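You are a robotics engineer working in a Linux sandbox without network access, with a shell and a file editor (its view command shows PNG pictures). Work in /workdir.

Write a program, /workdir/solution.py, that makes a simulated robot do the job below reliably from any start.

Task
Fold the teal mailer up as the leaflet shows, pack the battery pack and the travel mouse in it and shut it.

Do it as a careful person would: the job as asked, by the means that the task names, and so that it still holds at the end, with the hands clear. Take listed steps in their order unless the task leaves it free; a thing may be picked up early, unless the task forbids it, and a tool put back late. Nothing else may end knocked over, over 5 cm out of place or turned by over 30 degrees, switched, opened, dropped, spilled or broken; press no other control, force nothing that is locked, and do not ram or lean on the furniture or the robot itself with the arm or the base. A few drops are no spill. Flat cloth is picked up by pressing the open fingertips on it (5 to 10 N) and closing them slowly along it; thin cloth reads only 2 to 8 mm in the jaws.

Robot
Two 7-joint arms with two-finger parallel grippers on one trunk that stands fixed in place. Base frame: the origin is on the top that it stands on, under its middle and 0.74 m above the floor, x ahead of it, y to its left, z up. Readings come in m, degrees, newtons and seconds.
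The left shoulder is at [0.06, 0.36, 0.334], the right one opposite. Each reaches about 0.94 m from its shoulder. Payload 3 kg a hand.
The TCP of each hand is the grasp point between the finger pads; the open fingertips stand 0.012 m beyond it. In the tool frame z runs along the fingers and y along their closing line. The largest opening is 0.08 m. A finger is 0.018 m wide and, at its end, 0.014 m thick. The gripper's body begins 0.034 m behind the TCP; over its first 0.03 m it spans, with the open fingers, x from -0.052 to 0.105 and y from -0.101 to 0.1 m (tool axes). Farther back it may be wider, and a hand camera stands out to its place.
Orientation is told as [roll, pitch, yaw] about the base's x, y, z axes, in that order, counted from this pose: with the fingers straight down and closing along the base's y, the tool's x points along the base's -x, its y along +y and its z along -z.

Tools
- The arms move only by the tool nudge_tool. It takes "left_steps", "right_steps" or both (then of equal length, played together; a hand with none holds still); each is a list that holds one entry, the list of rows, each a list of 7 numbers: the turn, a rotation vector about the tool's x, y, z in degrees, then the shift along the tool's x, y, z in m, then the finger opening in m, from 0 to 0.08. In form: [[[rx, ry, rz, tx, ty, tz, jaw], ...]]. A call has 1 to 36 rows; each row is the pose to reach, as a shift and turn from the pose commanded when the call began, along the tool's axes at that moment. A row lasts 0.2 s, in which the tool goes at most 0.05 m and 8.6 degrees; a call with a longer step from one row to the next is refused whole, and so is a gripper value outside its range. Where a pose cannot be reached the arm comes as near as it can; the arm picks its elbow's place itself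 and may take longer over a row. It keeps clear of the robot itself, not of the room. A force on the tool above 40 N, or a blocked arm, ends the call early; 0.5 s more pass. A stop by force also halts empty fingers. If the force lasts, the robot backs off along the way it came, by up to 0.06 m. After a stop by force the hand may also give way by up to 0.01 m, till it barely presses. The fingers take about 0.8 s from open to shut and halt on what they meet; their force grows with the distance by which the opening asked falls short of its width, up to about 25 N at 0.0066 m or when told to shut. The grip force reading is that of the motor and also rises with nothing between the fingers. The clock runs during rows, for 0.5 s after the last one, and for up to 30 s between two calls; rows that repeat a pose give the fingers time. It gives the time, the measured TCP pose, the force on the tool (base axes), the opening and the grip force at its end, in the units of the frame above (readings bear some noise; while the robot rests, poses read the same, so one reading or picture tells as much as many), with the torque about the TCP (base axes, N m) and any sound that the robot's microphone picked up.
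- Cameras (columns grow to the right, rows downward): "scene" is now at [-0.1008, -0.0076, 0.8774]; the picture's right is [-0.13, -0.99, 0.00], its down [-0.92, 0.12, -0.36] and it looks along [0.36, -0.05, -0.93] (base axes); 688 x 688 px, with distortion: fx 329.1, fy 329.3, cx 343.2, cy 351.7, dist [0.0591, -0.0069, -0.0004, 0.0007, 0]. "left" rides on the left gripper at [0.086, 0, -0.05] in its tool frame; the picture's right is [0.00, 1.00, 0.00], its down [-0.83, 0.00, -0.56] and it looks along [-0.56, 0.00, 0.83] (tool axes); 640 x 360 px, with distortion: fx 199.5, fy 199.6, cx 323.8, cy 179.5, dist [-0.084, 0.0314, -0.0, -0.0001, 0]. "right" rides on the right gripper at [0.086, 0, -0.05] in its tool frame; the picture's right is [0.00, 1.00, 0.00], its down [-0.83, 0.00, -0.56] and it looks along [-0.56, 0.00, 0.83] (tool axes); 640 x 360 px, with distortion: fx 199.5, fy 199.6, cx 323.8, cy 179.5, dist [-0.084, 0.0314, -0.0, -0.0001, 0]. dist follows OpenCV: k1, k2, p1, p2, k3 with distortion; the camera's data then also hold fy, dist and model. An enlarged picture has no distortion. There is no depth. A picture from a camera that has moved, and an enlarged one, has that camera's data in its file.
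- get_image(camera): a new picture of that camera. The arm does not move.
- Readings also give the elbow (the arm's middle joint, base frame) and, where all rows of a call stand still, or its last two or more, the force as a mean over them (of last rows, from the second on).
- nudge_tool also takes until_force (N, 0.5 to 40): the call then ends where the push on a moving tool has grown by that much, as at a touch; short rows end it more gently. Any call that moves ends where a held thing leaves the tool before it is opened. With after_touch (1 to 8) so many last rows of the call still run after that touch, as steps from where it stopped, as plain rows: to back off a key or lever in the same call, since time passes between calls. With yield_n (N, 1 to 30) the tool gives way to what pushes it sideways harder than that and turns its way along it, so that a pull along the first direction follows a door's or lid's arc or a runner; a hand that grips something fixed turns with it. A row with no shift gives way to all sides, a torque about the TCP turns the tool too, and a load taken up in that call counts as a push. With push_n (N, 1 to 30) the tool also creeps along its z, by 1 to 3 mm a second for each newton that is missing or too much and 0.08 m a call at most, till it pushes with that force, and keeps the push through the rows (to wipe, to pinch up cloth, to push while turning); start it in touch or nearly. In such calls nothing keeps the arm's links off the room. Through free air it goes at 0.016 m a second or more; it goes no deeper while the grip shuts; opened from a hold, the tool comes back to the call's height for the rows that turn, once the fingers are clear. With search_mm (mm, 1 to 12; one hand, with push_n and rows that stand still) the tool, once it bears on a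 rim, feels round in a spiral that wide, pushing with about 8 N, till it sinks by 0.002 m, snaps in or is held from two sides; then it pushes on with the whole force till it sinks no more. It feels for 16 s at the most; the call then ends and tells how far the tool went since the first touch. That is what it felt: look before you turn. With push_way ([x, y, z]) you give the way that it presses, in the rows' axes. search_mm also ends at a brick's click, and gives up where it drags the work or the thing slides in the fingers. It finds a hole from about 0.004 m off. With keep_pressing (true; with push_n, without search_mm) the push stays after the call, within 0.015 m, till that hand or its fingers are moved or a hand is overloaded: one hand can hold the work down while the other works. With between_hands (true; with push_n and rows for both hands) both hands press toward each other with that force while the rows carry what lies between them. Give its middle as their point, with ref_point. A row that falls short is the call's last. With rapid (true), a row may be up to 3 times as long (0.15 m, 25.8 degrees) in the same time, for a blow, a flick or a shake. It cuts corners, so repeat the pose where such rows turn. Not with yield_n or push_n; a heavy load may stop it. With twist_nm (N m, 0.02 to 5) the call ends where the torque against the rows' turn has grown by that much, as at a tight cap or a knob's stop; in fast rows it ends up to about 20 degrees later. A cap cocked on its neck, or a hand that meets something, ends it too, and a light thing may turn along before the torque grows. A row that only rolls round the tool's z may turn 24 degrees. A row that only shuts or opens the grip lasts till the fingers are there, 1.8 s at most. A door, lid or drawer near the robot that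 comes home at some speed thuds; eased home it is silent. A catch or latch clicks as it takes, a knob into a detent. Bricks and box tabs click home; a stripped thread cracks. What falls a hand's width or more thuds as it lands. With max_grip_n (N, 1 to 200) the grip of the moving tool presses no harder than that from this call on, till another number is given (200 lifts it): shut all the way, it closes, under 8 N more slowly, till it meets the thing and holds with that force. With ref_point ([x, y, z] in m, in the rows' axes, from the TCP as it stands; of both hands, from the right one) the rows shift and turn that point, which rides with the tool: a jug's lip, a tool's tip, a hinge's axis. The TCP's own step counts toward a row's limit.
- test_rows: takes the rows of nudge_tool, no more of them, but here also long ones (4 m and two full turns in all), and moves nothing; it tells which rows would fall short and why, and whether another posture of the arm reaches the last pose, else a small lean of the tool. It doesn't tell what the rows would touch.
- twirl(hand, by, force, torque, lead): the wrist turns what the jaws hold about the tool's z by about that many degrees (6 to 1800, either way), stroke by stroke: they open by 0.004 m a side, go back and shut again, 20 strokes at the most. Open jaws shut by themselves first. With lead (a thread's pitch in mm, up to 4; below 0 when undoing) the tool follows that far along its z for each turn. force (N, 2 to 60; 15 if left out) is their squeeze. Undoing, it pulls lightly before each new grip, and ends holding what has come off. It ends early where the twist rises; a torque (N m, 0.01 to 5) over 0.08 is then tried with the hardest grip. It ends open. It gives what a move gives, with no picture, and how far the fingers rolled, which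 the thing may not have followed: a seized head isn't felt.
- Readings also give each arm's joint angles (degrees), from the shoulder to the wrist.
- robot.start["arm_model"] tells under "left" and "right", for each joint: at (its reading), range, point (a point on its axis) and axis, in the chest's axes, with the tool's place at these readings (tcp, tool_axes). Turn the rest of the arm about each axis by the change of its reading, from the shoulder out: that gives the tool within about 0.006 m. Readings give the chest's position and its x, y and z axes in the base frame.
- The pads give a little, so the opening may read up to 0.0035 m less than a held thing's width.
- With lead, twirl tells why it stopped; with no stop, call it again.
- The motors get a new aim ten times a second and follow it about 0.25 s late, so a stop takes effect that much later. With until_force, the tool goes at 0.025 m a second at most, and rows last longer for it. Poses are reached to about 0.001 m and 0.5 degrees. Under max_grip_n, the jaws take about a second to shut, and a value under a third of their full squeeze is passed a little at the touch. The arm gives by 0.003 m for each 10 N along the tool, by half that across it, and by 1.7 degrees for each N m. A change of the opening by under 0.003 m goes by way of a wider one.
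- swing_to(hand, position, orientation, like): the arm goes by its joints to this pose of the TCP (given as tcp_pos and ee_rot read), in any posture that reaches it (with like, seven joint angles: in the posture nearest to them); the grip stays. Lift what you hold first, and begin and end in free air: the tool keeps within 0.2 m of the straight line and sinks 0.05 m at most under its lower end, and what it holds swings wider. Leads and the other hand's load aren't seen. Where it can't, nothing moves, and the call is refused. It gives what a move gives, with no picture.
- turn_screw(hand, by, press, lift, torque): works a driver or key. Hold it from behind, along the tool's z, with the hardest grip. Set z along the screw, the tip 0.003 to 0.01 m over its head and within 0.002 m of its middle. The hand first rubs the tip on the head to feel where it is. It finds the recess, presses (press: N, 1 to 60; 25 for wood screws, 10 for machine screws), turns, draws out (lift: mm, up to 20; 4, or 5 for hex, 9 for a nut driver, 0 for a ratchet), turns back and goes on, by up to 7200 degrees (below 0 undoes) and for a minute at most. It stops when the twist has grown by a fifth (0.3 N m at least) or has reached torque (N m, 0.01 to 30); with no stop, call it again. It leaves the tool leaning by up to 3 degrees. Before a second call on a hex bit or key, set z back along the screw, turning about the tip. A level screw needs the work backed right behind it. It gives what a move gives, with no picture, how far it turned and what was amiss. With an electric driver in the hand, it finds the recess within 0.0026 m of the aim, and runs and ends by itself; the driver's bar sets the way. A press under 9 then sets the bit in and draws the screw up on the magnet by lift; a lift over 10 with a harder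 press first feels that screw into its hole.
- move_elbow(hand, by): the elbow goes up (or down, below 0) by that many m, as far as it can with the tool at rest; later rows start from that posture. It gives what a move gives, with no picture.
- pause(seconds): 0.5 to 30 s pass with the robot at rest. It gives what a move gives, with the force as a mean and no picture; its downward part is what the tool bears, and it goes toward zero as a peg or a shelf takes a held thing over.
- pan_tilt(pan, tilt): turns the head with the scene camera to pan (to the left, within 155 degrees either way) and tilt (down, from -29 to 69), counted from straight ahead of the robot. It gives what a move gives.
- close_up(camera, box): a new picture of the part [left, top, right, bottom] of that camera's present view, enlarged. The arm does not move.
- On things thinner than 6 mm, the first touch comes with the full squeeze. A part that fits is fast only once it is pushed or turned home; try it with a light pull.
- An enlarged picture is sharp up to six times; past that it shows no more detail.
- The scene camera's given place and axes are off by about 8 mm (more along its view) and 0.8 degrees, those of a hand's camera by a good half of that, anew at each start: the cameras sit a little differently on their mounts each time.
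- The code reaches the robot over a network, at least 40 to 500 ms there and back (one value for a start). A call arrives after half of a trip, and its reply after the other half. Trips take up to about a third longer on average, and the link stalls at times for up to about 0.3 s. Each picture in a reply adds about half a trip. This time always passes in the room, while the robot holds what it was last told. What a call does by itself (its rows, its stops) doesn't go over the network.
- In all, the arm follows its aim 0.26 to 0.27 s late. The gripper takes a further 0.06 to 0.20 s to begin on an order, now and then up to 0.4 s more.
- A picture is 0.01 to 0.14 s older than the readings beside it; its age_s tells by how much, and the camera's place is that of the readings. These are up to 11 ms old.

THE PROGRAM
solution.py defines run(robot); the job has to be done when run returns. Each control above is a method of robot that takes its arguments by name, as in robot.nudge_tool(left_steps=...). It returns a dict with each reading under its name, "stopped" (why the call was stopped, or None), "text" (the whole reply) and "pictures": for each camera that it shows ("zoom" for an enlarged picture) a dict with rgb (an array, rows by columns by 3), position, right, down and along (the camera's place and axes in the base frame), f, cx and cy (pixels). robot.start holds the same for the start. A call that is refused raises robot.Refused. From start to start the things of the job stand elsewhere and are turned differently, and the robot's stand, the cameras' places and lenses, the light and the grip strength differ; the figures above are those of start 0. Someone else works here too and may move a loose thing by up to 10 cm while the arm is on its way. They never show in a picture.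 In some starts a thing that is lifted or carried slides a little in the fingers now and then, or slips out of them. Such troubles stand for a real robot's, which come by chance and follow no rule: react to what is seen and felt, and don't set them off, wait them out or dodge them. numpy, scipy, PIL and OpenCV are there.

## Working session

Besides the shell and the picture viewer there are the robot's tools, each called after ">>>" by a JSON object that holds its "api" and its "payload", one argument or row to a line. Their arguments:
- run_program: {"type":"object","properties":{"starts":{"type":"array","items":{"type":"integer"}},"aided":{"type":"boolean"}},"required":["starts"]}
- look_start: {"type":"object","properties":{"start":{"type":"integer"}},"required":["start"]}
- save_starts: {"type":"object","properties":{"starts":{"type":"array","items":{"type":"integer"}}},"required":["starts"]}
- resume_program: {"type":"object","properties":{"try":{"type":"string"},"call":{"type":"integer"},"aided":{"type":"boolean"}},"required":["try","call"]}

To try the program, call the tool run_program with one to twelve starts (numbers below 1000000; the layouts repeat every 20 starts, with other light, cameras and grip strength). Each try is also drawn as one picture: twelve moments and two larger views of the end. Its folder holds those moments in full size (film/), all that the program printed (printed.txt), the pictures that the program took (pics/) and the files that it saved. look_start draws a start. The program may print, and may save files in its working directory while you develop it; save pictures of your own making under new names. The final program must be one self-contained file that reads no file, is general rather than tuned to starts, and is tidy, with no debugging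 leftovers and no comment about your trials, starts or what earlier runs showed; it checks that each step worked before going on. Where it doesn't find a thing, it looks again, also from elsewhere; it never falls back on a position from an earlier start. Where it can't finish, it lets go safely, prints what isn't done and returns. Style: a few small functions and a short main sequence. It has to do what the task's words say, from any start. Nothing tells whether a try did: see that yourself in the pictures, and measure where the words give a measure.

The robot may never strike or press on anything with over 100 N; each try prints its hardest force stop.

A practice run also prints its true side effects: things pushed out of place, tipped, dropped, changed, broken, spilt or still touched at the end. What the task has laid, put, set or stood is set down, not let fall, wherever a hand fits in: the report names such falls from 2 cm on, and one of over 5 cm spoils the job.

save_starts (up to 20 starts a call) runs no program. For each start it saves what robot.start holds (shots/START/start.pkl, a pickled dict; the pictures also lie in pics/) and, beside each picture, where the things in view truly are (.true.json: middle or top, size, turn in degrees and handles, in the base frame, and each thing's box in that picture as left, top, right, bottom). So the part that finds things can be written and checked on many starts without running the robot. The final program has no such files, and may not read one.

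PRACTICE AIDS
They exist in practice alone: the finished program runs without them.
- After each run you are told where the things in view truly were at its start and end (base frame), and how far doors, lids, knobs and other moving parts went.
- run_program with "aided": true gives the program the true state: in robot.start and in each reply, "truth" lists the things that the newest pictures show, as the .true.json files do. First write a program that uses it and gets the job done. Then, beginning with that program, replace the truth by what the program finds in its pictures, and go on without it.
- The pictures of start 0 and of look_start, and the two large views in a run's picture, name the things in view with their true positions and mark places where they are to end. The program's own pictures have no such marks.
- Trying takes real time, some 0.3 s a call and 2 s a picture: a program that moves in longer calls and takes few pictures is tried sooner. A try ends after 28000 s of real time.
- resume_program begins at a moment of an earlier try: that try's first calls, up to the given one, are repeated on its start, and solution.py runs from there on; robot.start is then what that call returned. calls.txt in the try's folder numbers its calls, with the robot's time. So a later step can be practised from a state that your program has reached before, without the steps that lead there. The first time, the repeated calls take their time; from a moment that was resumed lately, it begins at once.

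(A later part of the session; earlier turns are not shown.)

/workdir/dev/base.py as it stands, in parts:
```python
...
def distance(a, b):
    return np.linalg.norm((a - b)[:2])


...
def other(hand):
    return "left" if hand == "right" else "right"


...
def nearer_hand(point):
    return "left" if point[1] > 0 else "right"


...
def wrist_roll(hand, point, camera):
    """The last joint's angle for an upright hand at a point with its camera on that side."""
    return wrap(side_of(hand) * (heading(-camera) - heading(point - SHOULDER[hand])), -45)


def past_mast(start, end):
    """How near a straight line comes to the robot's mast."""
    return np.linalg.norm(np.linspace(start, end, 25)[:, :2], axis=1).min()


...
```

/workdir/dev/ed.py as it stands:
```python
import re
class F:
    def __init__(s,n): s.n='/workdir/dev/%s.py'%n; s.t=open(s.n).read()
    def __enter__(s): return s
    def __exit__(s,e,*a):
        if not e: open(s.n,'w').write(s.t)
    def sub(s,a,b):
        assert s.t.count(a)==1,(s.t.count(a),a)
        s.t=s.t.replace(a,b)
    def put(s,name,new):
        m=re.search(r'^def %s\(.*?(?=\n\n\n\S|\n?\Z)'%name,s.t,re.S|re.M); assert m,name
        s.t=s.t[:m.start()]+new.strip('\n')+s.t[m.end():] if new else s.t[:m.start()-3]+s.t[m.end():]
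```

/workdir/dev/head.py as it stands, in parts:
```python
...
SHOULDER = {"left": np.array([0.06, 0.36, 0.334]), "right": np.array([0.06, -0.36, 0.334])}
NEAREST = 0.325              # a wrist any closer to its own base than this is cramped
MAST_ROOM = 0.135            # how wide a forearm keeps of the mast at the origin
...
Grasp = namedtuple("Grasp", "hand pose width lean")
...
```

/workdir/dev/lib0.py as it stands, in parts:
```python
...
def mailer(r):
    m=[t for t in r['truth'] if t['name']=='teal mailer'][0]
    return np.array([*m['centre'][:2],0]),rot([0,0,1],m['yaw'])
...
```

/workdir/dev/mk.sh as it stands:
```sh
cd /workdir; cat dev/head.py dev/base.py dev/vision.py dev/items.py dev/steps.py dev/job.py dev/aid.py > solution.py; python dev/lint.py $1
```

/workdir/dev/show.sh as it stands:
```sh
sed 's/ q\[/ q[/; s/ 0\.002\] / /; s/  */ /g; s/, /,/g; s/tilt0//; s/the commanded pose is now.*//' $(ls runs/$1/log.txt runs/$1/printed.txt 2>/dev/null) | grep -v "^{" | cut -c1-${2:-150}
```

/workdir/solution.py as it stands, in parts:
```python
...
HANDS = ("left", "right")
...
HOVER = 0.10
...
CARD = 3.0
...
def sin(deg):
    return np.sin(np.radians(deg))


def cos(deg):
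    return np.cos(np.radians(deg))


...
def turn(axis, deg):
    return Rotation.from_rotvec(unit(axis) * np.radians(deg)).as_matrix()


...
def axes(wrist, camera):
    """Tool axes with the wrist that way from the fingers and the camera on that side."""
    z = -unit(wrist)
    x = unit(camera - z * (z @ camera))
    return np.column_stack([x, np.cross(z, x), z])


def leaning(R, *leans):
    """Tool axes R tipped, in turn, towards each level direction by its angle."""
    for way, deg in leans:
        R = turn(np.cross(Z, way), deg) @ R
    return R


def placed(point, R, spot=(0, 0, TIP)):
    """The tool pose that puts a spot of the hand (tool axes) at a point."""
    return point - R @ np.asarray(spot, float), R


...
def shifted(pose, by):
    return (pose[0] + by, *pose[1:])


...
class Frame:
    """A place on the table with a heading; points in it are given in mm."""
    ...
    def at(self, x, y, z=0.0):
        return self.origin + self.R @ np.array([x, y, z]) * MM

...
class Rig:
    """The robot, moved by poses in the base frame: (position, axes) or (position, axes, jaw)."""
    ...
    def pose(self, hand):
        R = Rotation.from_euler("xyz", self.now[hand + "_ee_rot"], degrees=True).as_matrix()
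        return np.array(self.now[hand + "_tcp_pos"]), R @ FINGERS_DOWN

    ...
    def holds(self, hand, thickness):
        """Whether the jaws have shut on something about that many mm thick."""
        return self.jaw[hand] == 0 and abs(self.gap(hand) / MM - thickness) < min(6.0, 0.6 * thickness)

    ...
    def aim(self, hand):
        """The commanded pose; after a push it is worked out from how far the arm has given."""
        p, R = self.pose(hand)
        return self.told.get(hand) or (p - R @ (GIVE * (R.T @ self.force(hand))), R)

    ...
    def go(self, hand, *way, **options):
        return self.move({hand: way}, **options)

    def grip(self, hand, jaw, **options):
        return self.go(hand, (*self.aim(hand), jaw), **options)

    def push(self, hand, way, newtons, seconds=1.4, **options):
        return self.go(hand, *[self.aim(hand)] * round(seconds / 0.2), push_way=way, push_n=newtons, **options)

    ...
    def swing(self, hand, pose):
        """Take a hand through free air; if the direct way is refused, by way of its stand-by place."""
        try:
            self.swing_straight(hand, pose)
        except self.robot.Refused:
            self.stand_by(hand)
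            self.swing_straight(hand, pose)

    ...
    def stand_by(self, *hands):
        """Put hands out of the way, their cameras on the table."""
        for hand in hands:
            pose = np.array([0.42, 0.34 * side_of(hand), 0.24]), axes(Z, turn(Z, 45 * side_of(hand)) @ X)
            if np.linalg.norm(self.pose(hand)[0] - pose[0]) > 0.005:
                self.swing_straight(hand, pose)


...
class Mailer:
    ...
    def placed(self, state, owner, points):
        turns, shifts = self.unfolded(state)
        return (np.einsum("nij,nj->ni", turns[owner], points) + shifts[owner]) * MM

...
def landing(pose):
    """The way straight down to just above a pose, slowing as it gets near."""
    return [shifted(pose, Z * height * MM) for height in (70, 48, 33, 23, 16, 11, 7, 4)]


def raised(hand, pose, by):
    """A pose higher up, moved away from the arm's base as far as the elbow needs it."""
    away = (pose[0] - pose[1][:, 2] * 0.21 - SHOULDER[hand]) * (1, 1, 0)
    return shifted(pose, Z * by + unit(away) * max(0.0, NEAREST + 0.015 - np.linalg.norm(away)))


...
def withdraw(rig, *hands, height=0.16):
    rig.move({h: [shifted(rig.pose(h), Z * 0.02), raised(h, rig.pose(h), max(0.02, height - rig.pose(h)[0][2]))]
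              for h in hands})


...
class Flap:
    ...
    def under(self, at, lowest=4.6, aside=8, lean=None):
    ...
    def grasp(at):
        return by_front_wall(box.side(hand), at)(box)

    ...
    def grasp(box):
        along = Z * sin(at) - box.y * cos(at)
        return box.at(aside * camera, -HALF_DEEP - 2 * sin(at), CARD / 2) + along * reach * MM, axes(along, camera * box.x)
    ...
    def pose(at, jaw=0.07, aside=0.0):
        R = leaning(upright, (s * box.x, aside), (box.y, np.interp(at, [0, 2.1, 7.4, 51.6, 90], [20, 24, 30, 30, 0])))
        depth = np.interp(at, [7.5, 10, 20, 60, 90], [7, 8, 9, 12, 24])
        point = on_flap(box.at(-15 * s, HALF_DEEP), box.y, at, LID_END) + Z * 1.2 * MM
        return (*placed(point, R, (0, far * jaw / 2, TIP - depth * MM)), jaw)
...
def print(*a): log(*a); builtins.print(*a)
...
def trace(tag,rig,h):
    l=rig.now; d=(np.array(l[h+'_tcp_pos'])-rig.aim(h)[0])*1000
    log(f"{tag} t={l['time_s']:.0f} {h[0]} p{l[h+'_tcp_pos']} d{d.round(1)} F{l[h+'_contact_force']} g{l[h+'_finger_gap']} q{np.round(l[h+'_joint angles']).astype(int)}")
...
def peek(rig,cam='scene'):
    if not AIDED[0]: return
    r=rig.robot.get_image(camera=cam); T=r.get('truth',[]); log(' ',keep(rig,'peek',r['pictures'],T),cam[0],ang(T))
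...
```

>>> {"api": "run_program", "payload": {
  "starts": [26,34],
  "aided": true
}}

```text
start 26: the program ran to its end; ended at 180 s after 103 calls; force stops 0; side effects: none; picture: runs/077_start26/film.png
truly, at the start (base frame, m): teal mailer middle [0.138, -0.151, 0.002], turned -74.0 degrees; battery pack middle [0.279, -0.453, 0.008], turned -140.0 degrees; teal mailer inside top [0.142, -0.15, 0.003], turned -74.0 degrees; travel mouse middle [0.115, 0.177, 0.013], turned -86.0 degrees; keypad leaflet middle [0.639, -0.19, 0.133], turned -90.0 degrees; mailer leaflet middle [0.639, 0.24, 0.133], turned -90.0 degrees; teal mailer tuck flap middle [0.373, -0.086, 0.002], turned to -0.0 degrees (shut 90.0, open 0.0); teal mailer lid middle [0.297, -0.107, 0.002], turned to -0.0 degrees (shut 90.0, open 0.0); teal mailer left lid wing middle [0.271, -0.009, 0.002], turned to 0.0 degrees (shut 90.0, open 0.0); teal mailer right lid wing middle [0.325, -0.204, 0.002], turned to 0.0 degrees (shut 90.0, open 0.0)
truly, at the end (base frame, m): teal mailer middle [0.138, -0.151, 0.002], turned -74.0 degrees; battery pack middle [0.279, -0.453, 0.008], turned -140.0 degrees; teal mailer inside top [0.142, -0.15, 0.003], turned -74.0 degrees; travel mouse middle [0.115, 0.177, 0.013], turned -86.0 degrees; mailer leaflet middle [0.639, 0.24, 0.133], turned -90.0 degrees; red trackball ball middle [0.24, 0.294, 0.024], turned 5.0 degrees; teal mailer right lid wing middle [0.325, -0.204, 0.002], turned to 0.0 degrees (shut 90.0, open 0.0); small white dish middle [0.24, 0.294, 0.01], turned 5.0 degrees; keypad leaflet middle [0.639, -0.19, 0.133], turned -90.0 degrees; blue test plug middle [0.408, 0.545, 0.006], turned -90.0 degrees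; teal mailer right back ear middle [0.247, -0.236, 0.002], turned to 0.0 degrees (shut 90.0, open 0.0); teal mailer right inner wall middle [0.188, -0.33, 0.002], turned to 0.0 degrees (shut 90.0, open 0.0); teal mailer right wall top middle [0.179, -0.299, 0.002], turned to 0.0 degrees (shut 90.0, open 0.0); teal mailer tuck flap middle [0.373, -0.086, 0.002], turned to -0.0 degrees (shut 90.0, open 0.0); teal mailer right outer wall middle [0.17, -0.267, 0.002], turned to -0.0 degrees (shut 90.0, open 0.0); teal mailer lid middle [0.297, -0.107, 0.002], turned to -0.0 degrees (shut 90.0, open 0.0)
truly, parts that move: teal mailer tuck flap turns from 90 (shut) to 0 (open) degrees: -0 at the start, -0 to -0 on the way, -0 at the end; teal mailer lid turns from 90 (shut) to 0 (open) degrees: -0 at the start, -0 to -0 on the way, -0 at the end; teal mailer left lid wing turns from 90 (shut) to 0 (open) degrees: 0 at the start, 0 to 0 on the way, 0 at the end; teal mailer right lid wing turns from 90 (shut) to 0 (open) degrees: 0 at the start, 0 to 0 on the way, 0 at the end; teal mailer right back ear turns from 90 (shut) to 0 (open) degrees: 0 at the start, 0 to 0 on the way, 0 at the end; teal mailer right inner wall turns from 90 (shut) to 0 (open) degrees: 0 at the start, 0 to 0 on the way, 0 at the end; teal mailer right wall top turns from 90 (shut) to 0 (open) degrees: 0 at the start, 0 to 0 on the way, 0 at the end; teal mailer right outer wall turns from 90 (shut) to 0 (open) degrees: -0 at the start, -0 to -0 on the way, -0 at the end
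Stopped: the travel mouse could not be taken. Not done: clearing the work area, the front wall, the ears, the back wall and the left side, the right side, packing the battery pack, packing the travel mouse, the left wing, the tuck and the right wing, shutting the lid.

start 34: the program ran to its end; ended at 359 s after 183 calls; force stops 2, the hardest at 40 N; side effects: none; picture: runs/077_start34/film.png
truly, at the start (base frame, m): teal mailer middle [0.029, -0.159, 0.002], turned -91.0 degrees; battery pack middle [0.305, -0.357, 0.008], turned 94.0 degrees; teal mailer inside top [0.033, -0.159, 0.003], turned -91.0 degrees; travel mouse middle [0.238, 0.229, 0.013], turned -172.0 degrees; keypad leaflet middle [0.639, -0.19, 0.133], turned -90.0 degrees; trackball leaflet middle [0.639, -0.62, 0.133], turned -90.0 degrees; mailer leaflet middle [0.642, 0.249, 0.133], turned -92.0 degrees; teal mailer right lid wing middle [0.194, -0.262, 0.002], turned to 0.0 degrees (shut 90.0, open 0.0); teal mailer right back ear middle [0.11, -0.271, 0.002], turned to 0.0 degrees (shut 90.0, open 0.0); teal mailer tuck flap middle [0.273, -0.162, 0.002], turned to -0.0 degrees (shut 90.0, open 0.0)
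truly, at the end (base frame, m): teal mailer middle [0.321, 0.075, 0.002], turned -47.0 degrees; battery pack middle [0.305, -0.357, 0.008], turned 94.0 degrees; teal mailer inside top [0.324, 0.078, 0.003], turned -47.0 degrees; travel mouse middle [0.393, 0.335, 0.013], turned -135.0 degrees; teal mailer left lid wing middle [0.372, 0.262, 0.002], turned to 0.6 degrees (shut 90.0, open 0.0); red trackball ball middle [0.272, 0.327, 0.024], turned 1.0 degrees; teal mailer tuck flap middle [0.498, 0.242, 0.002], turned to 0.1 degrees (shut 90.0, open 0.0); small white dish middle [0.272, 0.327, 0.01], turned 1.0 degrees; teal mailer lid middle [0.441, 0.189, 0.002], turned to 0.1 degrees (shut 90.0, open 0.0); mailer leaflet middle [0.654, 0.249, 0.133], turned -90.0 degrees; teal mailer left back ear middle [0.304, 0.212, 0.002], turned to 0.7 degrees (shut 90.0, open 0.0); keypad leaflet middle [0.646, -0.192, 0.133], turned -92.0 degrees; blue test plug middle [0.408, 0.545, 0.006], turned -90.0 degrees; teal mailer back wall middle [0.382, 0.132, 0.002], turned to 0.1 degrees (shut 90.0, open 0.0); teal mailer right lid wing middle [0.511, 0.115, 0.002], turned to 0.3 degrees (shut 90.0, open 0.0); teal mailer left outer wall middle [0.238, 0.163, 0.002], turned to 0.0 degrees (shut 90.0, open 0.0)
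truly, parts that move: teal mailer right lid wing turns from 90 (shut) to 0 (open) degrees: 0 at the start, 0 to 0.3 on the way, 0.3 at the end; teal mailer right back ear turns from 90 (shut) to 0 (open) degrees: 0 at the start, 0 to 0.7 on the way, 0.7 at the end; teal mailer tuck flap turns from 90 (shut) to 0 (open) degrees: -0 at the start, -0 to 0.1 on the way, 0.1 at the end; teal mailer lid turns from 90 (shut) to 0 (open) degrees: -0 at the start, -0.1 to 0.1 on the way, 0.1 at the end; teal mailer back wall turns from 90 (shut) to 0 (open) degrees: -0 at the start, -0.1 to 2 on the way, 0.1 at the end; teal mailer left lid wing turns from 90 (shut) to 0 (open) degrees: 0 at the start, 0 to 0.6 on the way, 0.6 at the end; teal mailer left back ear turns from 90 (shut) to 0 (open) degrees: 0 at the start, 0 to 0.8 on the way, 0.7 at the end; teal mailer left outer wall turns from 90 (shut) to 0 (open) degrees: -0 at the start, -0 to 0.8 on the way, 0 at the end
Stopped: the mailer could not be carried to its place. Not done: the front wall, the ears, the back wall and the left side, the right side, packing the battery pack, packing the travel mouse, the left wing, the tuck and the right wing, shutting the lid.
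```

```bash
cd /workdir; sh dev/show.sh 077_start26 170; sh dev/show.sh 077_start34 170
```

```text
== finding the mailer 0.0 #0
edge 0.544 [ 138.1 -150.6 285.5]
== clearing the work area 30.6 #17
 find p01 battery pack 0.00 [ 0.278 -0.454] 39 err [1. 0.3] -1
 find p02 travel mouse 0.00 [0.116 0.179] 184 err [1.4 1.8] -0
 find p03 battery pack 0.00 [ 0.278 -0.454] 39 err [1. 0.1] -1
 find p04 travel mouse 0.00 [0.116 0.179] 184 err [1.4 1.8] -0
TXT 48.3 right hand out of reach,approached as far as the arm can: row 3 (row 3: the arm would meet the robot's body; short by 0.005 m and 0.0 degrees)
 close travel mouse 0.97 [0.115 0.178] 3 err [0.1 0.5] -1
TXT 50.4 right hand out of reach,approached as far as the arm can: row 3 (row 3: the arm would meet the robot's body; short by 0.011 m and 0.0 degrees)
 find p05 travel mouse 0.00 [0.116 0.179] 183 err [1.3 1.8] -1
 close travel mouse 0.97 [0.115 0.177] 183 err [0.1 0.3] -1
TXT 69.1 right hand out of reach,approached as far as the arm can: row 2 (row 2: the arm would meet the robot's body; short by 0.008 m and 0.0 degrees)
 find p06 travel mouse 0.00 [0.116 0.179] 184 err [1.4 1.8] -0
 close travel mouse 0.97 [0.115 0.177] 3 err [-0. 0.3] -1
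TXT 88.2 right hand out of reach,approached as far as the arm can: row 2 (row 2: the arm would meet the robot's body; short by 0.009 m and 0.0 degrees)
 find p07 travel mouse 0.00 [0.116 0.179] 184 err [1.5 1.8] -0
 close travel mouse 0.97 [0.115 0.177] 183 err [0.2 0.5] -1
TXT 106.9 right hand out of reach,approached as far as the arm can: row 2 (row 2: the arm would meet the robot's body; short by 0.008 m and 0.0 degrees)
 find p08 travel mouse 0.00 [0.116 0.179] 3 err [1.4 1.8] -1
 close travel mouse 0.97 [0.115 0.177] 3 err [0.1 0.4] -1
TXT 125.1 right hand out of reach,approached as far as the arm can: row 2 (row 2: the arm would meet the robot's body; short by 0.009 m and 0.0 degrees)
 find p09 travel mouse 0.00 [0.116 0.179] 184 err [1.4 1.8] -0
 close travel mouse 0.97 [0.115 0.177] 183 err [0.1 0.4] -1
TXT 143.4 right hand out of reach,approached as far as the arm can: row 2 (row 2: the arm would meet the robot's body; short by 0.009 m and 0.0 degrees)
 find p10 travel mouse 0.00 [0.116 0.179] 4 err [1.6 1.7] -0
 close travel mouse 0.97 [0.115 0.178] 183 err [0.2 0.6] -1
TXT 162.0 right hand out of reach,approached as far as the arm can: row 2 (row 2: the arm would meet the robot's body; short by 0.007 m and 0.0 degrees)
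 find p11 travel mouse 0.00 [0.116 0.179] 4 err [1.5 1.8] -0
Stopped: the travel mouse could not be taken. Not done: clearing the work area,the front wall,the ears,the back wall and the left side,the right side,packing the battery 
Stopped: the travel mouse could not be taken. Not done: clearing the work area,the front wall,the ears,the back wall and the left side,the right side,packing the battery 
== finding the mailer 0.0 #0
edge 0.548 [ 29.3 -159.4 269.3]
== clearing the work area 29.2 #17
 find p01 battery pack 0.00 [ 0.305 -0.358] 96 err [-0.6 0. ] 2
 find p02 travel mouse 0.00 [0.24 0.23] 97 err [-0.3 2.2] -1
 find p03 battery pack 0.00 [ 0.305 -0.358] 96 err [-0.6 -0. ] 2
 find p04 travel mouse 0.00 [0.24 0.23] 97 err [-0.3 2. ] -1
 close travel mouse 0.99 [0.238 0.228] 98 err [1.3 0.3] -0
item t=48 l p[0.2392,0.2215,0.0217] d[-0.1 -0.5 0.4] F[-0.6,-0.2,0.7] g0.0499 q[ 41 12 0 167 -38 30 -3]
shifted t=53 l p[0.3953,0.3205,0.0216] d[ 0.6 -0.1 -0.2] F[-0.9,0.3,2.5] g0.0499 q[ 25 20 -12 150 -23 36 -17]
 find p05 travel mouse 0.00 [0.391 0.325] -51 err [ 0.6 -1. ] 1
== the front wall 59.1 #42
 p06 LOOK t=59 #45 [0.61] FW~0 err[0.5 0.4 0.3] | @[0.029,-0.159] -91
dragged t=85 l p[0.3221,-0.0873,0.0177] d[ 0.1 -0.3 2.6] F[-3.4,-1.8,10.6] g0.08 q[ 57 37 -4 116 34 52 27]
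 p07 LOOK t=91 #55 [0.06,0.63] FW~-0 err[ 0.3 0. -0.3] | @[0.137,-0.103] -88
dragged t=116 l p[0.3014,-0.0223,0.0179] d[-0.1 -0.3 2.5] F[-4.1,-1.7,10.5] g0.0799 q[ 58 30 -6 129 37 48 20]
 p08 LOOK t=123 #65 [0.03,0.8] FW~-0 err[ 0.4 0.6 -0. ] | @[0.23,-0.047] -90
STOP 140.5 #69 nudge_tool stopped in row 9 (left hand): the force on the tool passed its limit at 40 N (the readings are from after the stop); 
dragged t=140 l p[0.2954,-0.0342,0.0176] d[0.2 0. 0.6] F[0.0,0.3,2.4] g0.0799 q[ 53 30 0 128 34 46 24]
 p09 LOOK t=147 #74 [0.81] FW~-0 err[0.3 0.6 0.1] | @[0.243,-0.041] -90
STOP 160.1 #78 nudge_tool stopped in row 3 (left hand): the force on the tool passed its limit at 40 N (the readings are from after the stop); 
dragged t=160 l p[0.298,-0.0381,0.0174] d[0.1 0.1 0.4] F[0.2,0.5,1.3] g0.0799 q[ 52 31 1 127 33 46 25]
 p10 LOOK t=167 #83 [0.81] FW~0 err[0.3 0.4 0.2] | @[0.246,-0.039] -90
near t=186 r p[0.1167,-0.0075,0.0138] d[-0. 0.2 -0.1] F[0.6,-0.4,0.2] g0.0 q[ 79 20 0 160 -4 0 -96]
push t=190 r p[0.1271,-0.0093,0.0133] d[-1.4 -0.2 0.3] F[-9.3,-1.6,1.0] g0.0 q[ 76 20 1 160 -5 1 -97]
lifted t=196 r p[0.1427,-0.006,0.0535] d[-1. -0.3 0.1] F[-6.6,-1.8,0.3] g0.0 q[ 82 13 -3 151 -10 31 -92]
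 p11 r FW=40 @[0.251,-0.041] -89
under t=200 r p[0.1321,-0.0064,0.0329] d[ 0.5 1.3 -0.5] F[0.0,-0.3,0.2] g0.0 q[ 83 16 -7 160 -19 4 -85]
 p12 r FW=15 @[0.251,-0.041] -89
folded t=204 r p[0.1932,-0.0073,0.0551] d[ 0.3 0.4 -0.8] F[0.3,0.2,-0.3] g0.0 q[108 15 -39 156 -56 9 -55]
 p13 l @[0.251,-0.041] -89
TXT 207.2 right hand out of reach,approached as far as the arm can: row 10 (row 10: the arm would meet the other arm; short by 0.026 m and 0.0 degrees)
 p14 LOOK t=214 #106 [0.78] FW~15 err[0.3 0.4 0. ] | @[0.251,-0.04] -89
 p15 LOOK t=214 #109 [0.79] FW~15 err[0.2 0.4 0. ] | @[0.251,-0.04] -89
dragged t=232 l p[0.3078,-0.0195,0.0172] d[ 0.5 -0.4 2.3] F[-0.6,-2.9,9.0] g0.0796 q[ 51 30 0 129 33 46 23]
 p16 LOOK t=239 #118 [0.78] FW~16 err[0.4 0.1 0.1] | @[0.255,-0.03] -90
near t=257 r p[0.1273,0.0018,0.0129] d[ 1.5 0.2 -1. ] F[1.2,-0.3,-0.5] g0.0 q[ 73 21 2 158 -19 2 -86]
push t=261 r p[0.1374,0.0012,0.014] d[-1.6 -0.3 0.9] F[-10.5,-1.8,3.0] g0.0 q[ 71 20 2 157 -20 2 -88]
lifted t=268 r p[0.163,0.0052,0.0528] d[-0.4 -0.2 -0.6] F[-2.9,-0.8,-1.9] g0.0 q[ 67 15 8 148 -16 33 -90]
 p17 r FW=58 @[0.258,-0.031] -90
under t=272 r p[0.1405,0.0004,0.0325] d[-0.1 -1.2 -0.9] F[0.4,0.5,-0.1] g0.0 q[ 72 16 0 158 -30 6 -78]
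 p18 r FW=27 @[0.258,-0.031] -90
folded t=276 r p[0.2021,0.0026,0.0551] d[ 0.2 1. -0.8] F[-3.0,-0.3,0.6] g0.0 q[106 16 -38 155 -52 9 -60]
 p19 l FW=104 @[0.258,-0.031] -90
TXT 278.7 right hand out of reach,approached as far as the arm can: row 9 (row 9: the arm would meet the other arm; short by 0.003 m and 0.0 degrees)
 p20 LOOK t=285 #141 [0.66] FW~52 err[ 0.3 0.5 -0. ] | @[0.258,-0.03] -90
grip t=296 r p[0.2049,-0.0541,0.0493] d[2.4 1.8 7.3] F[1.5,1.3,18.6] g0.0025 q[ 64 10 0 166 -2 4 -24]
down t=299 r p[0.2424,-0.0322,0.0492] d[0.9 0.4 7.2] F[-2.9,-4.5,22.4] g0.0029 q[ 51 13 7 159 -10 8 -57]
 p21 LOOK t=305 #152 [0.67] FW~52 err[ 0.9 -0. 0. ] | @[0.286,0.031] -54
grip t=313 r p[0.2566,-0.0196,0.0515] d[0.7 3.3 9.5] F[1.0,1.2,16.7] g0.0088 q[ 60 14 0 157 0 8 -67]
 p22 LOOK t=319 #161 [0.67] FW~52 err[0.6 0.2 0.1] | @[0.3,0.047] -52
grip t=328 r p[0.2728,-0.0031,0.051] d[1. 4.5 9. ] F[0.2,2.2,18.6] g0.009 q[ 59 16 0 153 -2 10 -68]
 p23 LOOK t=334 #170 [0.68] FW~52 err[0.6 0.3 0.1] | @[0.31,0.06] -50
grip t=342 r p[0.2873,0.0084,0.0517] d[3.1 4.5 9.7] F[1.8,4.7,16.0] g0.0082 q[ 60 17 -1 150 1 12 -74]
 p24 LOOK t=349 #179 [0.67] FW~52 err[0.6 0.2 0.1] | @[0.321,0.075] -47
Stopped: the mailer could not be carried to its place. Not done: the front wall,the ears,the back wall and the left side,the right side,packing the battery pack,packing t
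Stopped: the mailer could not be carried to its place. Not done: the front wall,the ears,the back wall and the left side,the right side,packing the battery pack,packing t
```

View /workdir/runs/077_start34/film.png

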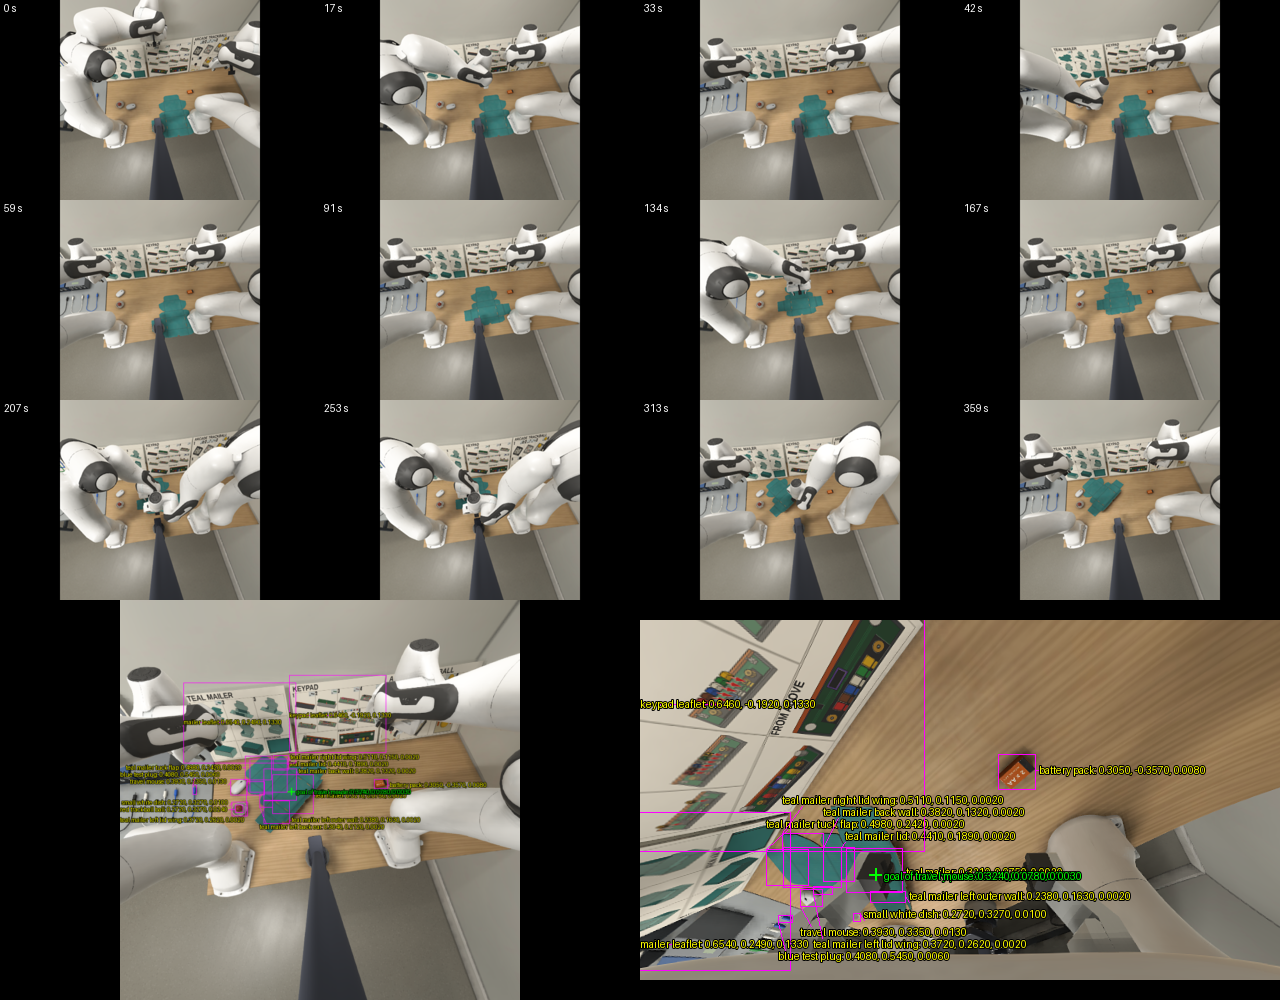

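```bash
cd /workdir; cat dev/x2.py; cat > /tmp/e.py <<'EOF'
import sys; sys.path.insert(0,'/workdir/dev')
from ed import F
with F('steps') as f:
    f.put('lift_overhang','''
def lever_up(rig, hand, flap, first, last, lowest):
    """Feel for a flap's edge with the side of the fingers, and raise it from one angle to another."""
    start = flap.under(first, lowest, aside=0)
    rig.go(hand, shifted(start, flap.out * 0.008), shifted(start, flap.out * 0.003), step=0.003)
    rig.push(hand, -flap.out, 5, 1.6)
    trace('push', rig, hand)
    slip = rig.aim(hand)[0] - start[0]
    way = [shifted(flap.under(at, lowest, aside=0), slip) for at in range(first + 2, last + 2, 2)]
    rig.go(hand, *way, push_way=-flap.out, push_n=5)
    trace('levered', rig, hand); peek(rig, hand)
    return slip


def lift_overhang(rig, hand, flap):
    """Raise a flap whose edge sticks out beyond the table."""
    rig.go(hand, *landing(shifted(flap.under(0), flap.out * 0.008)))
    lever_up(rig, hand, flap, 0, 20, -7)
''')
    f.sub('''    before = shifted(flap.under(15, aside=0), flap.out * 0.008)
    rig.go(hand, shifted(rig.pose(hand), flap.out * 0.022), shifted(before, Z * 0.008), before, step=0.008)
    rig.go(hand, *[flap.under(at, aside=0) for at in (15, 20, 25, 30)], until_force=14)
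    trace('under', rig, hand); peek(rig, hand)
''','''    rig.go(hand, shifted(rig.pose(hand), flap.out * 0.022), shifted(flap.under(16), (flap.out + Z) * 0.008), step=0.008)
    flap.crease = flap.crease + flap.out * (lever_up(rig, hand, flap, 16, 32, 4.6) @ flap.out)
''')
    f.sub('''    rig.go(hand, *way[-3:0:-2], shifted(way[1], Z * HOVER))
    withdraw(rig, holder)
''','''    rig.go(hand, *way[-3:0:-2])
    withdraw(rig, holder, hand)
''')
    f.sub("for at in np.linspace(36, 108, 14)]","for at in np.linspace(38, 112, 14)]")
    f.put('take','''
def take(rig, hand, pose, outside=np.zeros(3)):
    """Grip a wall from above, coming down that far to the side to which it leans; tells whether it is held."""
    above = shifted(pose, outside)
    rig.swing(hand, raised(hand, above, HOVER))
    if rig.go(hand, (*shifted(above, Z * 0.05), 0.075), above, (*pose, 0.06), step=0.016):
        rig.grip(hand, 0.0)
    trace('grip', rig, hand)
    return rig.holds(hand, CARD)
''')
with F('job') as f:
    f.sub("-0.02 - y, 0]), 0.02, 1.05","-0.02 - y, 0]), 0.028, 1.15")
    f.sub("take(rig, hand, grasp(box)):","take(rig, hand, grasp(box), -box.y * 0.028 * cos(eyes.mailer[\"front wall\"])):")
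    f.sub('''        if eyes.mailer["front wall"] > 50:''','''        if eyes.mailer["front wall"] > 47:''')
EOF
python /tmp/e.py
cat > dev/x3.py <<'EOF'

def run(robot):
    rig=Rig(robot); rig.stand_by(*HANDS); item=Frame((.115,.177),4)
    def test(hand,way):
        p,R=rig.aim(hand); rows=[[*Rotation.from_matrix(R.T@Q).as_rotvec(degrees=True).tolist(),*(R.T@(q-p)).tolist(),.08] for q,Q in way]
        t=robot.test_rows(**{hand+'_steps':[rows]})['text']; return t
    rig.swing('right',(np.array([.25,.1,.15]),axes(Z,-X)))
    for lean in (0,20,30,40):
        o=''
        for tw,side,dx in ((0,0,0),(-20,0,0),(20,0,0),(0,12,0),(0,0,15),(-20,0,15)):
            c=turn(Z,tw)@-item.x; R=leaning(axes(Z,c),(-c,lean),(-Y,side)); pose=placed(item.at(dx,0,9+3*sin(lean)),R)
            t=test('right',[shifted(pose,-R[:,2]*.1),pose]); m=re.findall(r'row (\d).*?(body|other arm|joint|reach).*?short by ([\d.]+)',t)
            o+=' | %d,%d,%d %s'%(tw,side,dx,m or 'ok')
            if lean==0 and tw==side==dx==0: print(t[:500])
        print(lean,o)
    rig.stand_by('right'); rig.swing('left',(np.array([.25,.05,.15]),axes(Z,-X)))
    for lean in (20,30,40,50):
        o=''
        for tw,side,dx in ((0,0,0),(-20,0,0),(-30,0,0),(0,12,0),(-20,12,0)):
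            c=turn(Z,tw)@-item.x; R=leaning(axes(Z,c),(-c,lean),(-Y,side)); pose=placed(item.at(dx,0,9+3*sin(lean)),R)
            t=test('left',[shifted(pose,-R[:,2]*.1),pose]); m=re.findall(r'row (\d).*?(body|other arm|joint|reach).*?short by ([\d.]+)',t)
            o+=' | %d,%d,%d %s'%(tw,side,dx,m or 'ok')
        print('L',lean,o)
EOF
sh dev/mk.sh; cat dev/x3.py >> solution.py
```

```text
def run(robot):
    rig=Rig(robot); rig.stand_by(*HANDS)
    def probe(hand,y,R,z=0.003,x0=.24):
        p,Q=rig.pose(hand); way=[placed(np.array([x0,y,.15]),R,TOE)]+[placed(np.array([x,y,z]),R,TOE) for x in np.arange(x0,.07,-.01)]
        rows=[[*Rotation.from_matrix(Q.T@W).as_rotvec(degrees=True).tolist(),*(Q.T@(q-p)).tolist(),0.0] for q,W in way]
        t=robot.test_rows(**{hand+'_steps':[rows]})['text']; m=re.search(r'row (\d+)',t)
        log(hand,y,'x<=%.2f'%(x0-.01*(int(m[1])-2)) if m else 'all',re.sub(r'\s+',' ',t)[:(330 if y==-.12 else 0)])
    for hand in ('left',):
        rig.swing(hand,(np.array([.25,-.08,.2]),axes(Z,-X)))
        for yaw,lean in ((0,0),(0,12),(16,12),(35,12)):
            log('yaw',yaw,'lean',lean); out=turn(Z,yaw)@-X
            for y in (-.04,-.08,-.12,-.18): probe(hand,y,leaning(axes(Z,out),(out,lean)))
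        rig.stand_by(hand)
    hand='right'; rig.swing(hand,(np.array([.25,-.04,.2]),axes(Z,-X)))
    for yaw,lean in ((0,0),(0,12),(16,12)):
        log('yaw',yaw,'lean',lean); out=turn(Z,yaw)@-X
        for y in (-.12,-.08,-.04,0.0): probe(hand,y,leaning(axes(Z,out),(out,lean)))
lint ok 1721 lines
```

>>> {"api": "run_program", "payload": {
  "starts": [26],
  "aided": true
}}

```text
start 26: the program ran to its end; ended at 34 s after 49 calls; force stops 0; side effects: none; picture: runs/078_start26/film.png
truly, at the start (base frame, m): teal mailer middle [0.138, -0.151, 0.002], turned -74.0 degrees; battery pack middle [0.279, -0.453, 0.008], turned -140.0 degrees; teal mailer inside top [0.142, -0.15, 0.003], turned -74.0 degrees; travel mouse middle [0.115, 0.177, 0.013], turned -86.0 degrees; keypad leaflet middle [0.639, -0.19, 0.133], turned -90.0 degrees; mailer leaflet middle [0.639, 0.24, 0.133], turned -90.0 degrees; teal mailer tuck flap middle [0.373, -0.086, 0.002], turned to -0.0 degrees (shut 90.0, open 0.0); teal mailer lid middle [0.297, -0.107, 0.002], turned to -0.0 degrees (shut 90.0, open 0.0); teal mailer left lid wing middle [0.271, -0.009, 0.002], turned to 0.0 degrees (shut 90.0, open 0.0); teal mailer right lid wing middle [0.325, -0.204, 0.002], turned to 0.0 degrees (shut 90.0, open 0.0)
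truly, at the end (base frame, m): teal mailer middle [0.138, -0.151, 0.002], turned -74.0 degrees; battery pack middle [0.279, -0.453, 0.008], turned -140.0 degrees; teal mailer inside top [0.142, -0.15, 0.003], turned -74.0 degrees; travel mouse middle [0.115, 0.177, 0.013], turned -86.0 degrees; teal mailer left lid wing middle [0.271, -0.009, 0.002], turned to 0.0 degrees (shut 90.0, open 0.0); teal mailer left back ear middle [0.187, -0.022, 0.002], turned to 0.0 degrees (shut 90.0, open 0.0); teal mailer left wall top middle [0.097, -0.003, 0.002], turned to 0.0 degrees (shut 90.0, open 0.0); teal mailer lid middle [0.297, -0.107, 0.002], turned to -0.0 degrees (shut 90.0, open 0.0); teal mailer left inner wall middle [0.088, 0.028, 0.002], turned to 0.0 degrees (shut 90.0, open 0.0); teal mailer left outer wall middle [0.106, -0.035, 0.002], turned to -0.0 degrees (shut 90.0, open 0.0); teal mailer back wall middle [0.219, -0.129, 0.002], turned to -0.0 degrees (shut 90.0, open 0.0); teal mailer tuck flap middle [0.373, -0.086, 0.002], turned to -0.0 degrees (shut 90.0, open 0.0); red trackball ball middle [0.24, 0.294, 0.024], turned 5.0 degrees; small white dish middle [0.24, 0.294, 0.01], turned 5.0 degrees; teal mailer right lid wing middle [0.325, -0.204, 0.002], turned to 0.0 degrees (shut 90.0, open 0.0); teal mailer left front ear middle [0.029, -0.066, 0.002], turned to -0.0 degrees (shut 90.0, open 0.0)
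truly, parts that move: teal mailer tuck flap turns from 90 (shut) to 0 (open) degrees: -0 at the start, -0 to -0 on the way, -0 at the end; teal mailer lid turns from 90 (shut) to 0 (open) degrees: -0 at the start, -0 to -0 on the way, -0 at the end; teal mailer left lid wing turns from 90 (shut) to 0 (open) degrees: 0 at the start, 0 to 0 on the way, 0 at the end; teal mailer right lid wing turns from 90 (shut) to 0 (open) degrees: 0 at the start, 0 to 0 on the way, 0 at the end; teal mailer right back ear turns from 90 (shut) to 0 (open) degrees: 0 at the start, 0 to 0 on the way, 0 at the end; teal mailer right inner wall turns from 90 (shut) to 0 (open) degrees: 0 at the start, 0 to 0 on the way, 0 at the end; teal mailer right wall top turns from 90 (shut) to 0 (open) degrees: 0 at the start, 0 to 0 on the way, 0 at the end; teal mailer right outer wall turns from 90 (shut) to 0 (open) degrees: -0 at the start, -0 to -0 on the way, -0 at the end
right hand would fall short: row 2 (row 2: the arm would meet the robot's body; short by 0.098 m and 0.0 degrees; no clear posture reaches the last pose from here; it does with the tool turned by [15.0, 1.0, 0.0] degrees about the base axes)
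0  | 0,0,0 [('2', 'body', '0.098')] | -20,0,0 ok | 20,0,0 [('2', 'body', '0.097')] | 0,12,0 ok | 0,0,15 [('2', 'body', '0.096')] | -20,0,15 ok
20  | 0,0,0 [('2', 'body', '0.026')] | -20,0,0 ok | 20,0,0 [('1', 'body', '0.004')] | 0,12,0 ok | 0,0,15 ok | -20,0,15 ok
30  | 0,0,0 ok | -20,0,0 ok | 20,0,0 [('1', 'body', '0.003')] | 0,12,0 ok | 0,0,15 ok | -20,0,15 ok
40  | 0,0,0 ok | -20,0,0 ok | 20,0,0 [('2', 'body', '0.079')] | 0,12,0 ok | 0,0,15 ok | -20,0,15 ok
L 20  | 0,0,0 [('1', 'joint', '0.025')] | -20,0,0 ok | -30,0,0 ok | 0,12,0 ok | -20,12,0 ok
L 30  | 0,0,0 ok | -20,0,0 ok | -30,0,0 ok | 0,12,0 ok | -20,12,0 ok
L 40  | 0,0,0 ok | -20,0,0 ok | -30,0,0 ok | 0,12,0 ok | -20,12,0 ok
L 50  | 0,0,0 ok | -20,0,0 ok | -30,0,0 ok | 0,12,0 ok | -20,12,0 ok
```

```bash
cd /workdir; cat > /tmp/e.py <<'EOF'
import sys; sys.path.insert(0,'/workdir/dev')
from ed import F
with F('steps') as f:
    f.put('item_grasps','''
def hand_room(pose, post):
    """How near the corners of a hand's body and its camera come to an upright axis."""
    corners = pose[0] + np.array([[0, 0.1, -0.07], [0, -0.1, -0.07], [0.1, 0, -0.06]]) @ pose[1].T
    return min(distance(corner, post) for corner in corners)


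def least_lean(hand, item, kind, camera):
    """The most upright grasp pose with the camera on that side for which the robot leaves room, and its lean."""
    for lean in (0, *range(16, 42, 4)):
        pose = placed(item.at(0, 0, kind.low + 3 * sin(lean)), leaning(axes(Z, camera), (-camera, lean)))
        wrist = item.origin - camera * 0.21 * sin(lean)
        if (distance(wrist, SHOULDER[hand]) > NEAREST - 0.03 * (lean > 0) and past_mast(SHOULDER[hand], wrist) > MAST_ROOM
                and hand_room(pose, SHOULDER[other(hand)]) > BASE_ROOM):
            return pose, lean
    return None, None


def item_grasps(item, kind, crosswise=False):
    """The grasps on an item, handiest first; close to a base or to the mast an arm has to lean the hand."""
    found = []
    for hand in HANDS:
        for quarter in range(0, 4, 2 if crosswise or kind.length > 70 else 1):
            camera = turn(Z, 90 * quarter) @ item.x
            (pose, lean), roll = least_lean(hand, item, kind, camera), wrist_roll(hand, item.origin, camera)
            if pose and -170 < roll < 100 and distance(item.origin, SHOULDER[hand]) < 0.64:
                crowding = max(0.0, 0.15 - hand_room(pose, np.zeros(3)))
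                cost = lean + abs(roll) / 6 + 5 * (quarter % 2) + 600 * crowding + 60 * (hand != nearer_hand(item.origin))
                found.append((cost, Grasp(hand, pose, kind.length if quarter % 2 else kind.width, lean)))
    return [grasp for _, grasp in sorted(found, key=lambda entry: entry[0])]
''')
with F('head') as f:
    f.sub("FINGERS_DOWN =","BASE_ROOM = 0.122            # how wide a hand keeps of the other arm's axis\nFINGERS_DOWN =")
EOF
python /tmp/e.py; sh dev/mk.sh; python dev/dry.py dev/d7.py 6 | cut -c1-210
```

```text
lint ok 1732 lines
  shift travel mouse right 36 [ 0.391 -0.325  0.   ]
shift_item      leaflet 53 mast 88 t  29 n12 | r err0 q4<159 q5 -0..68 q6 46..52 q7 -132..36 ey0.36 gap146
drag            leaflet 183 mast 117 t  51 n19 | l err0 q4<159 q5 0..42 q6 45..59 q7 -132..41 ey0.36 gap134
drag            leaflet 157 mast 166 t  70 n25 | l err0 q4<159 q5 0..39 q6 44..61 q7 -132..33 ey0.36 gap175
lift_front_wall leaflet 154 mast 22 t 119 n44 | l err0 q4<159 q5 0..52 q6 29..46 q7 -161..-132 ey0.36 | r err0 q4<166 q5 -33..-0 q6 -3..46 q7 -132..-85 ey0.36 gap12
carry           leaflet 188 mast 88 t 128 n49 | r err0 q4<166 q5 -5..-0 q6 6..9 q7 -60..-40 ey0.24 gap1000
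hold_blank      leaflet 103 mast 278 t 143 n56 | l err0 q4<164 q5 0..0 q6 1..20 q7 -114..-114 ey0.33 gap1000
crease_front_walleaflet 103 mast 98 t 179 n60 | r err0 q4<165 q5 -0..19 q6 -13..40 q7 13..29 ey0.35 gap127
fold_front_ear  leaflet 103 mast 167 t 197 n64 | r err0 q4<171 q5 -68..38 q6 8..40 q7 -106..53 ey0.39 gap67
fold_back_ear   leaflet 35 mast 237 t 228 n76 | r err0 q4<157 q5 -64..-39 q6 21..49 q7 -66..-40 ey0.43 gap18
carry           leaflet 188 mast 89 t 248 n85 | r err0 q4<160 q5 -0..17 q6 8..10 q7 -63..2 ey0.23 gap1000
hold_blank      leaflet 103 mast 278 t 263 n92 | r err0 q4<164 q5 -0..0 q6 1..20 q7 -114..-114 ey0.33 gap1000
fold_front_ear  leaflet 103 mast 166 t 280 n96 | l err0 q4<171 q5 -68..38 q6 8..40 q7 -105..53 ey0.39 gap67
fold_back_ear   leaflet 35 mast 237 t 311 n108 | l err0 q4<157 q5 -64..-39 q6 21..49 q7 -66..-40 ey0.43 gap18
crease_side_flapleaflet 40 mast 94 t 344 n122 | l err0 q4<154 q5 49..64 q6 40..61 q7 15..38 ey0.34 | r err0 q4<159 q5 -0..-0 q6 8..15 q7 13..13 ey0.25 gap36
carry           leaflet 133 mast 91 t 348 n124 | r err0 q4<158 q5 -0..-0 q6 10..19 q7 13..18 ey0.22 gap113
crease_back_wallleaflet 80 mast 88 t 377 n138 | l err0 q4<164 q5 0..1 q6 2..79 q7 1..3 ey0.31 gap75
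raise_lid       leaflet 49 mast 88 t 394 n144 | l err0 q4<164 q5 2..45 q6 36..87 q7 -116..-72 ey0.41 gap76
pin_back_wall   leaflet 179 mast 74 t 414 n154 | l err0 q4<161 q5 38..53 q6 40..48 q7 -124..-108 ey0.40 | r err0 q4<170 q5 -80..-15 q6 11..17 q7 -60..-6 ey0.29 gap20
roll_side_wall  leaflet 80 mast 94 t 431 n159 | l err0 q4<172 q5 -31..46 q6 2..42 q7 -66..28 ey0.36 gap6
pinch_side_wall leaflet 159 mast 94 t 437 n162 | l err0 q4<168 q5 -31..-20 q6 1..2 q7 8..27 ey0.35 gap15
carry           leaflet 129 mast 231 t 508 n194 | l err0 q4<169 q5 -22..-12 q6 4..14 q7 18..49 ey0.31 gap1000
crease_side_flapleaflet 52 mast 269 t 528 n202 | l err0 q4<151 q5 -13..-8 q6 12..18 q7 45..49 ey0.28 | r err0 q4<161 q5 71..94 q6 29..47 q7 9..42 ey0.36 gap72
roll_side_wall  leaflet 127 mast 253 t 553 n211 | r err0 q4<165 q5 -1..82 q6 12..27 q7 -55..42 ey0.36 gap8
pinch_side_wall leaflet 127 mast 256 t 559 n214 | r err0 q4<152 q5 -1..11 q6 3..12 q7 25..41 ey0.28 gap18
  shift battery pack right 20 [ 0.383 -0.441  0.   ]
shift_item      leaflet 77 mast 293 t 631 n245 | r err0 q4<169 q5 -0..22 q6 23..46 q7 -132..12 ey0.41 gap1000
lay_in          leaflet 95 mast 231 t 655 n254 | r err0 q4<168 q5 -2..10 q6 2..46 q7 -132..45 ey0.40 gap206
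lay_in          leaflet 80 mast 246 t 679 n263 | r err0 q4<166 q5 -27..-0 q6 2..46 q7 -132..80 ey0.36 gap157
fold_wing       leaflet 30 mast 225 t 713 n273 | l err0 q4<149 q5 77..99 q6 55..67 q7 22..29 ey0.35 gap73
crease_tuck     leaflet 79 mast 225 t 749 n288 | r err0 q4<163 q5 64..161 q6 33..76 q7 -82..62 ey0.38 gap22
fold_wing       leaflet 30 mast 225 t 773 n294 | r err0 q4<149 q5 77..99 q6 55..67 q7 22..29 ey0.35 gap73
shut_lid        leaflet 62 mast 205 t 845 n316 | l err0 q4<154 q5 90..104 q6 75..78 q7 7..10 ey0.34 | r err0 q4<143 q5 -29..16 q6 12..75 q7 -59..-11 ey0.27 gap38
```

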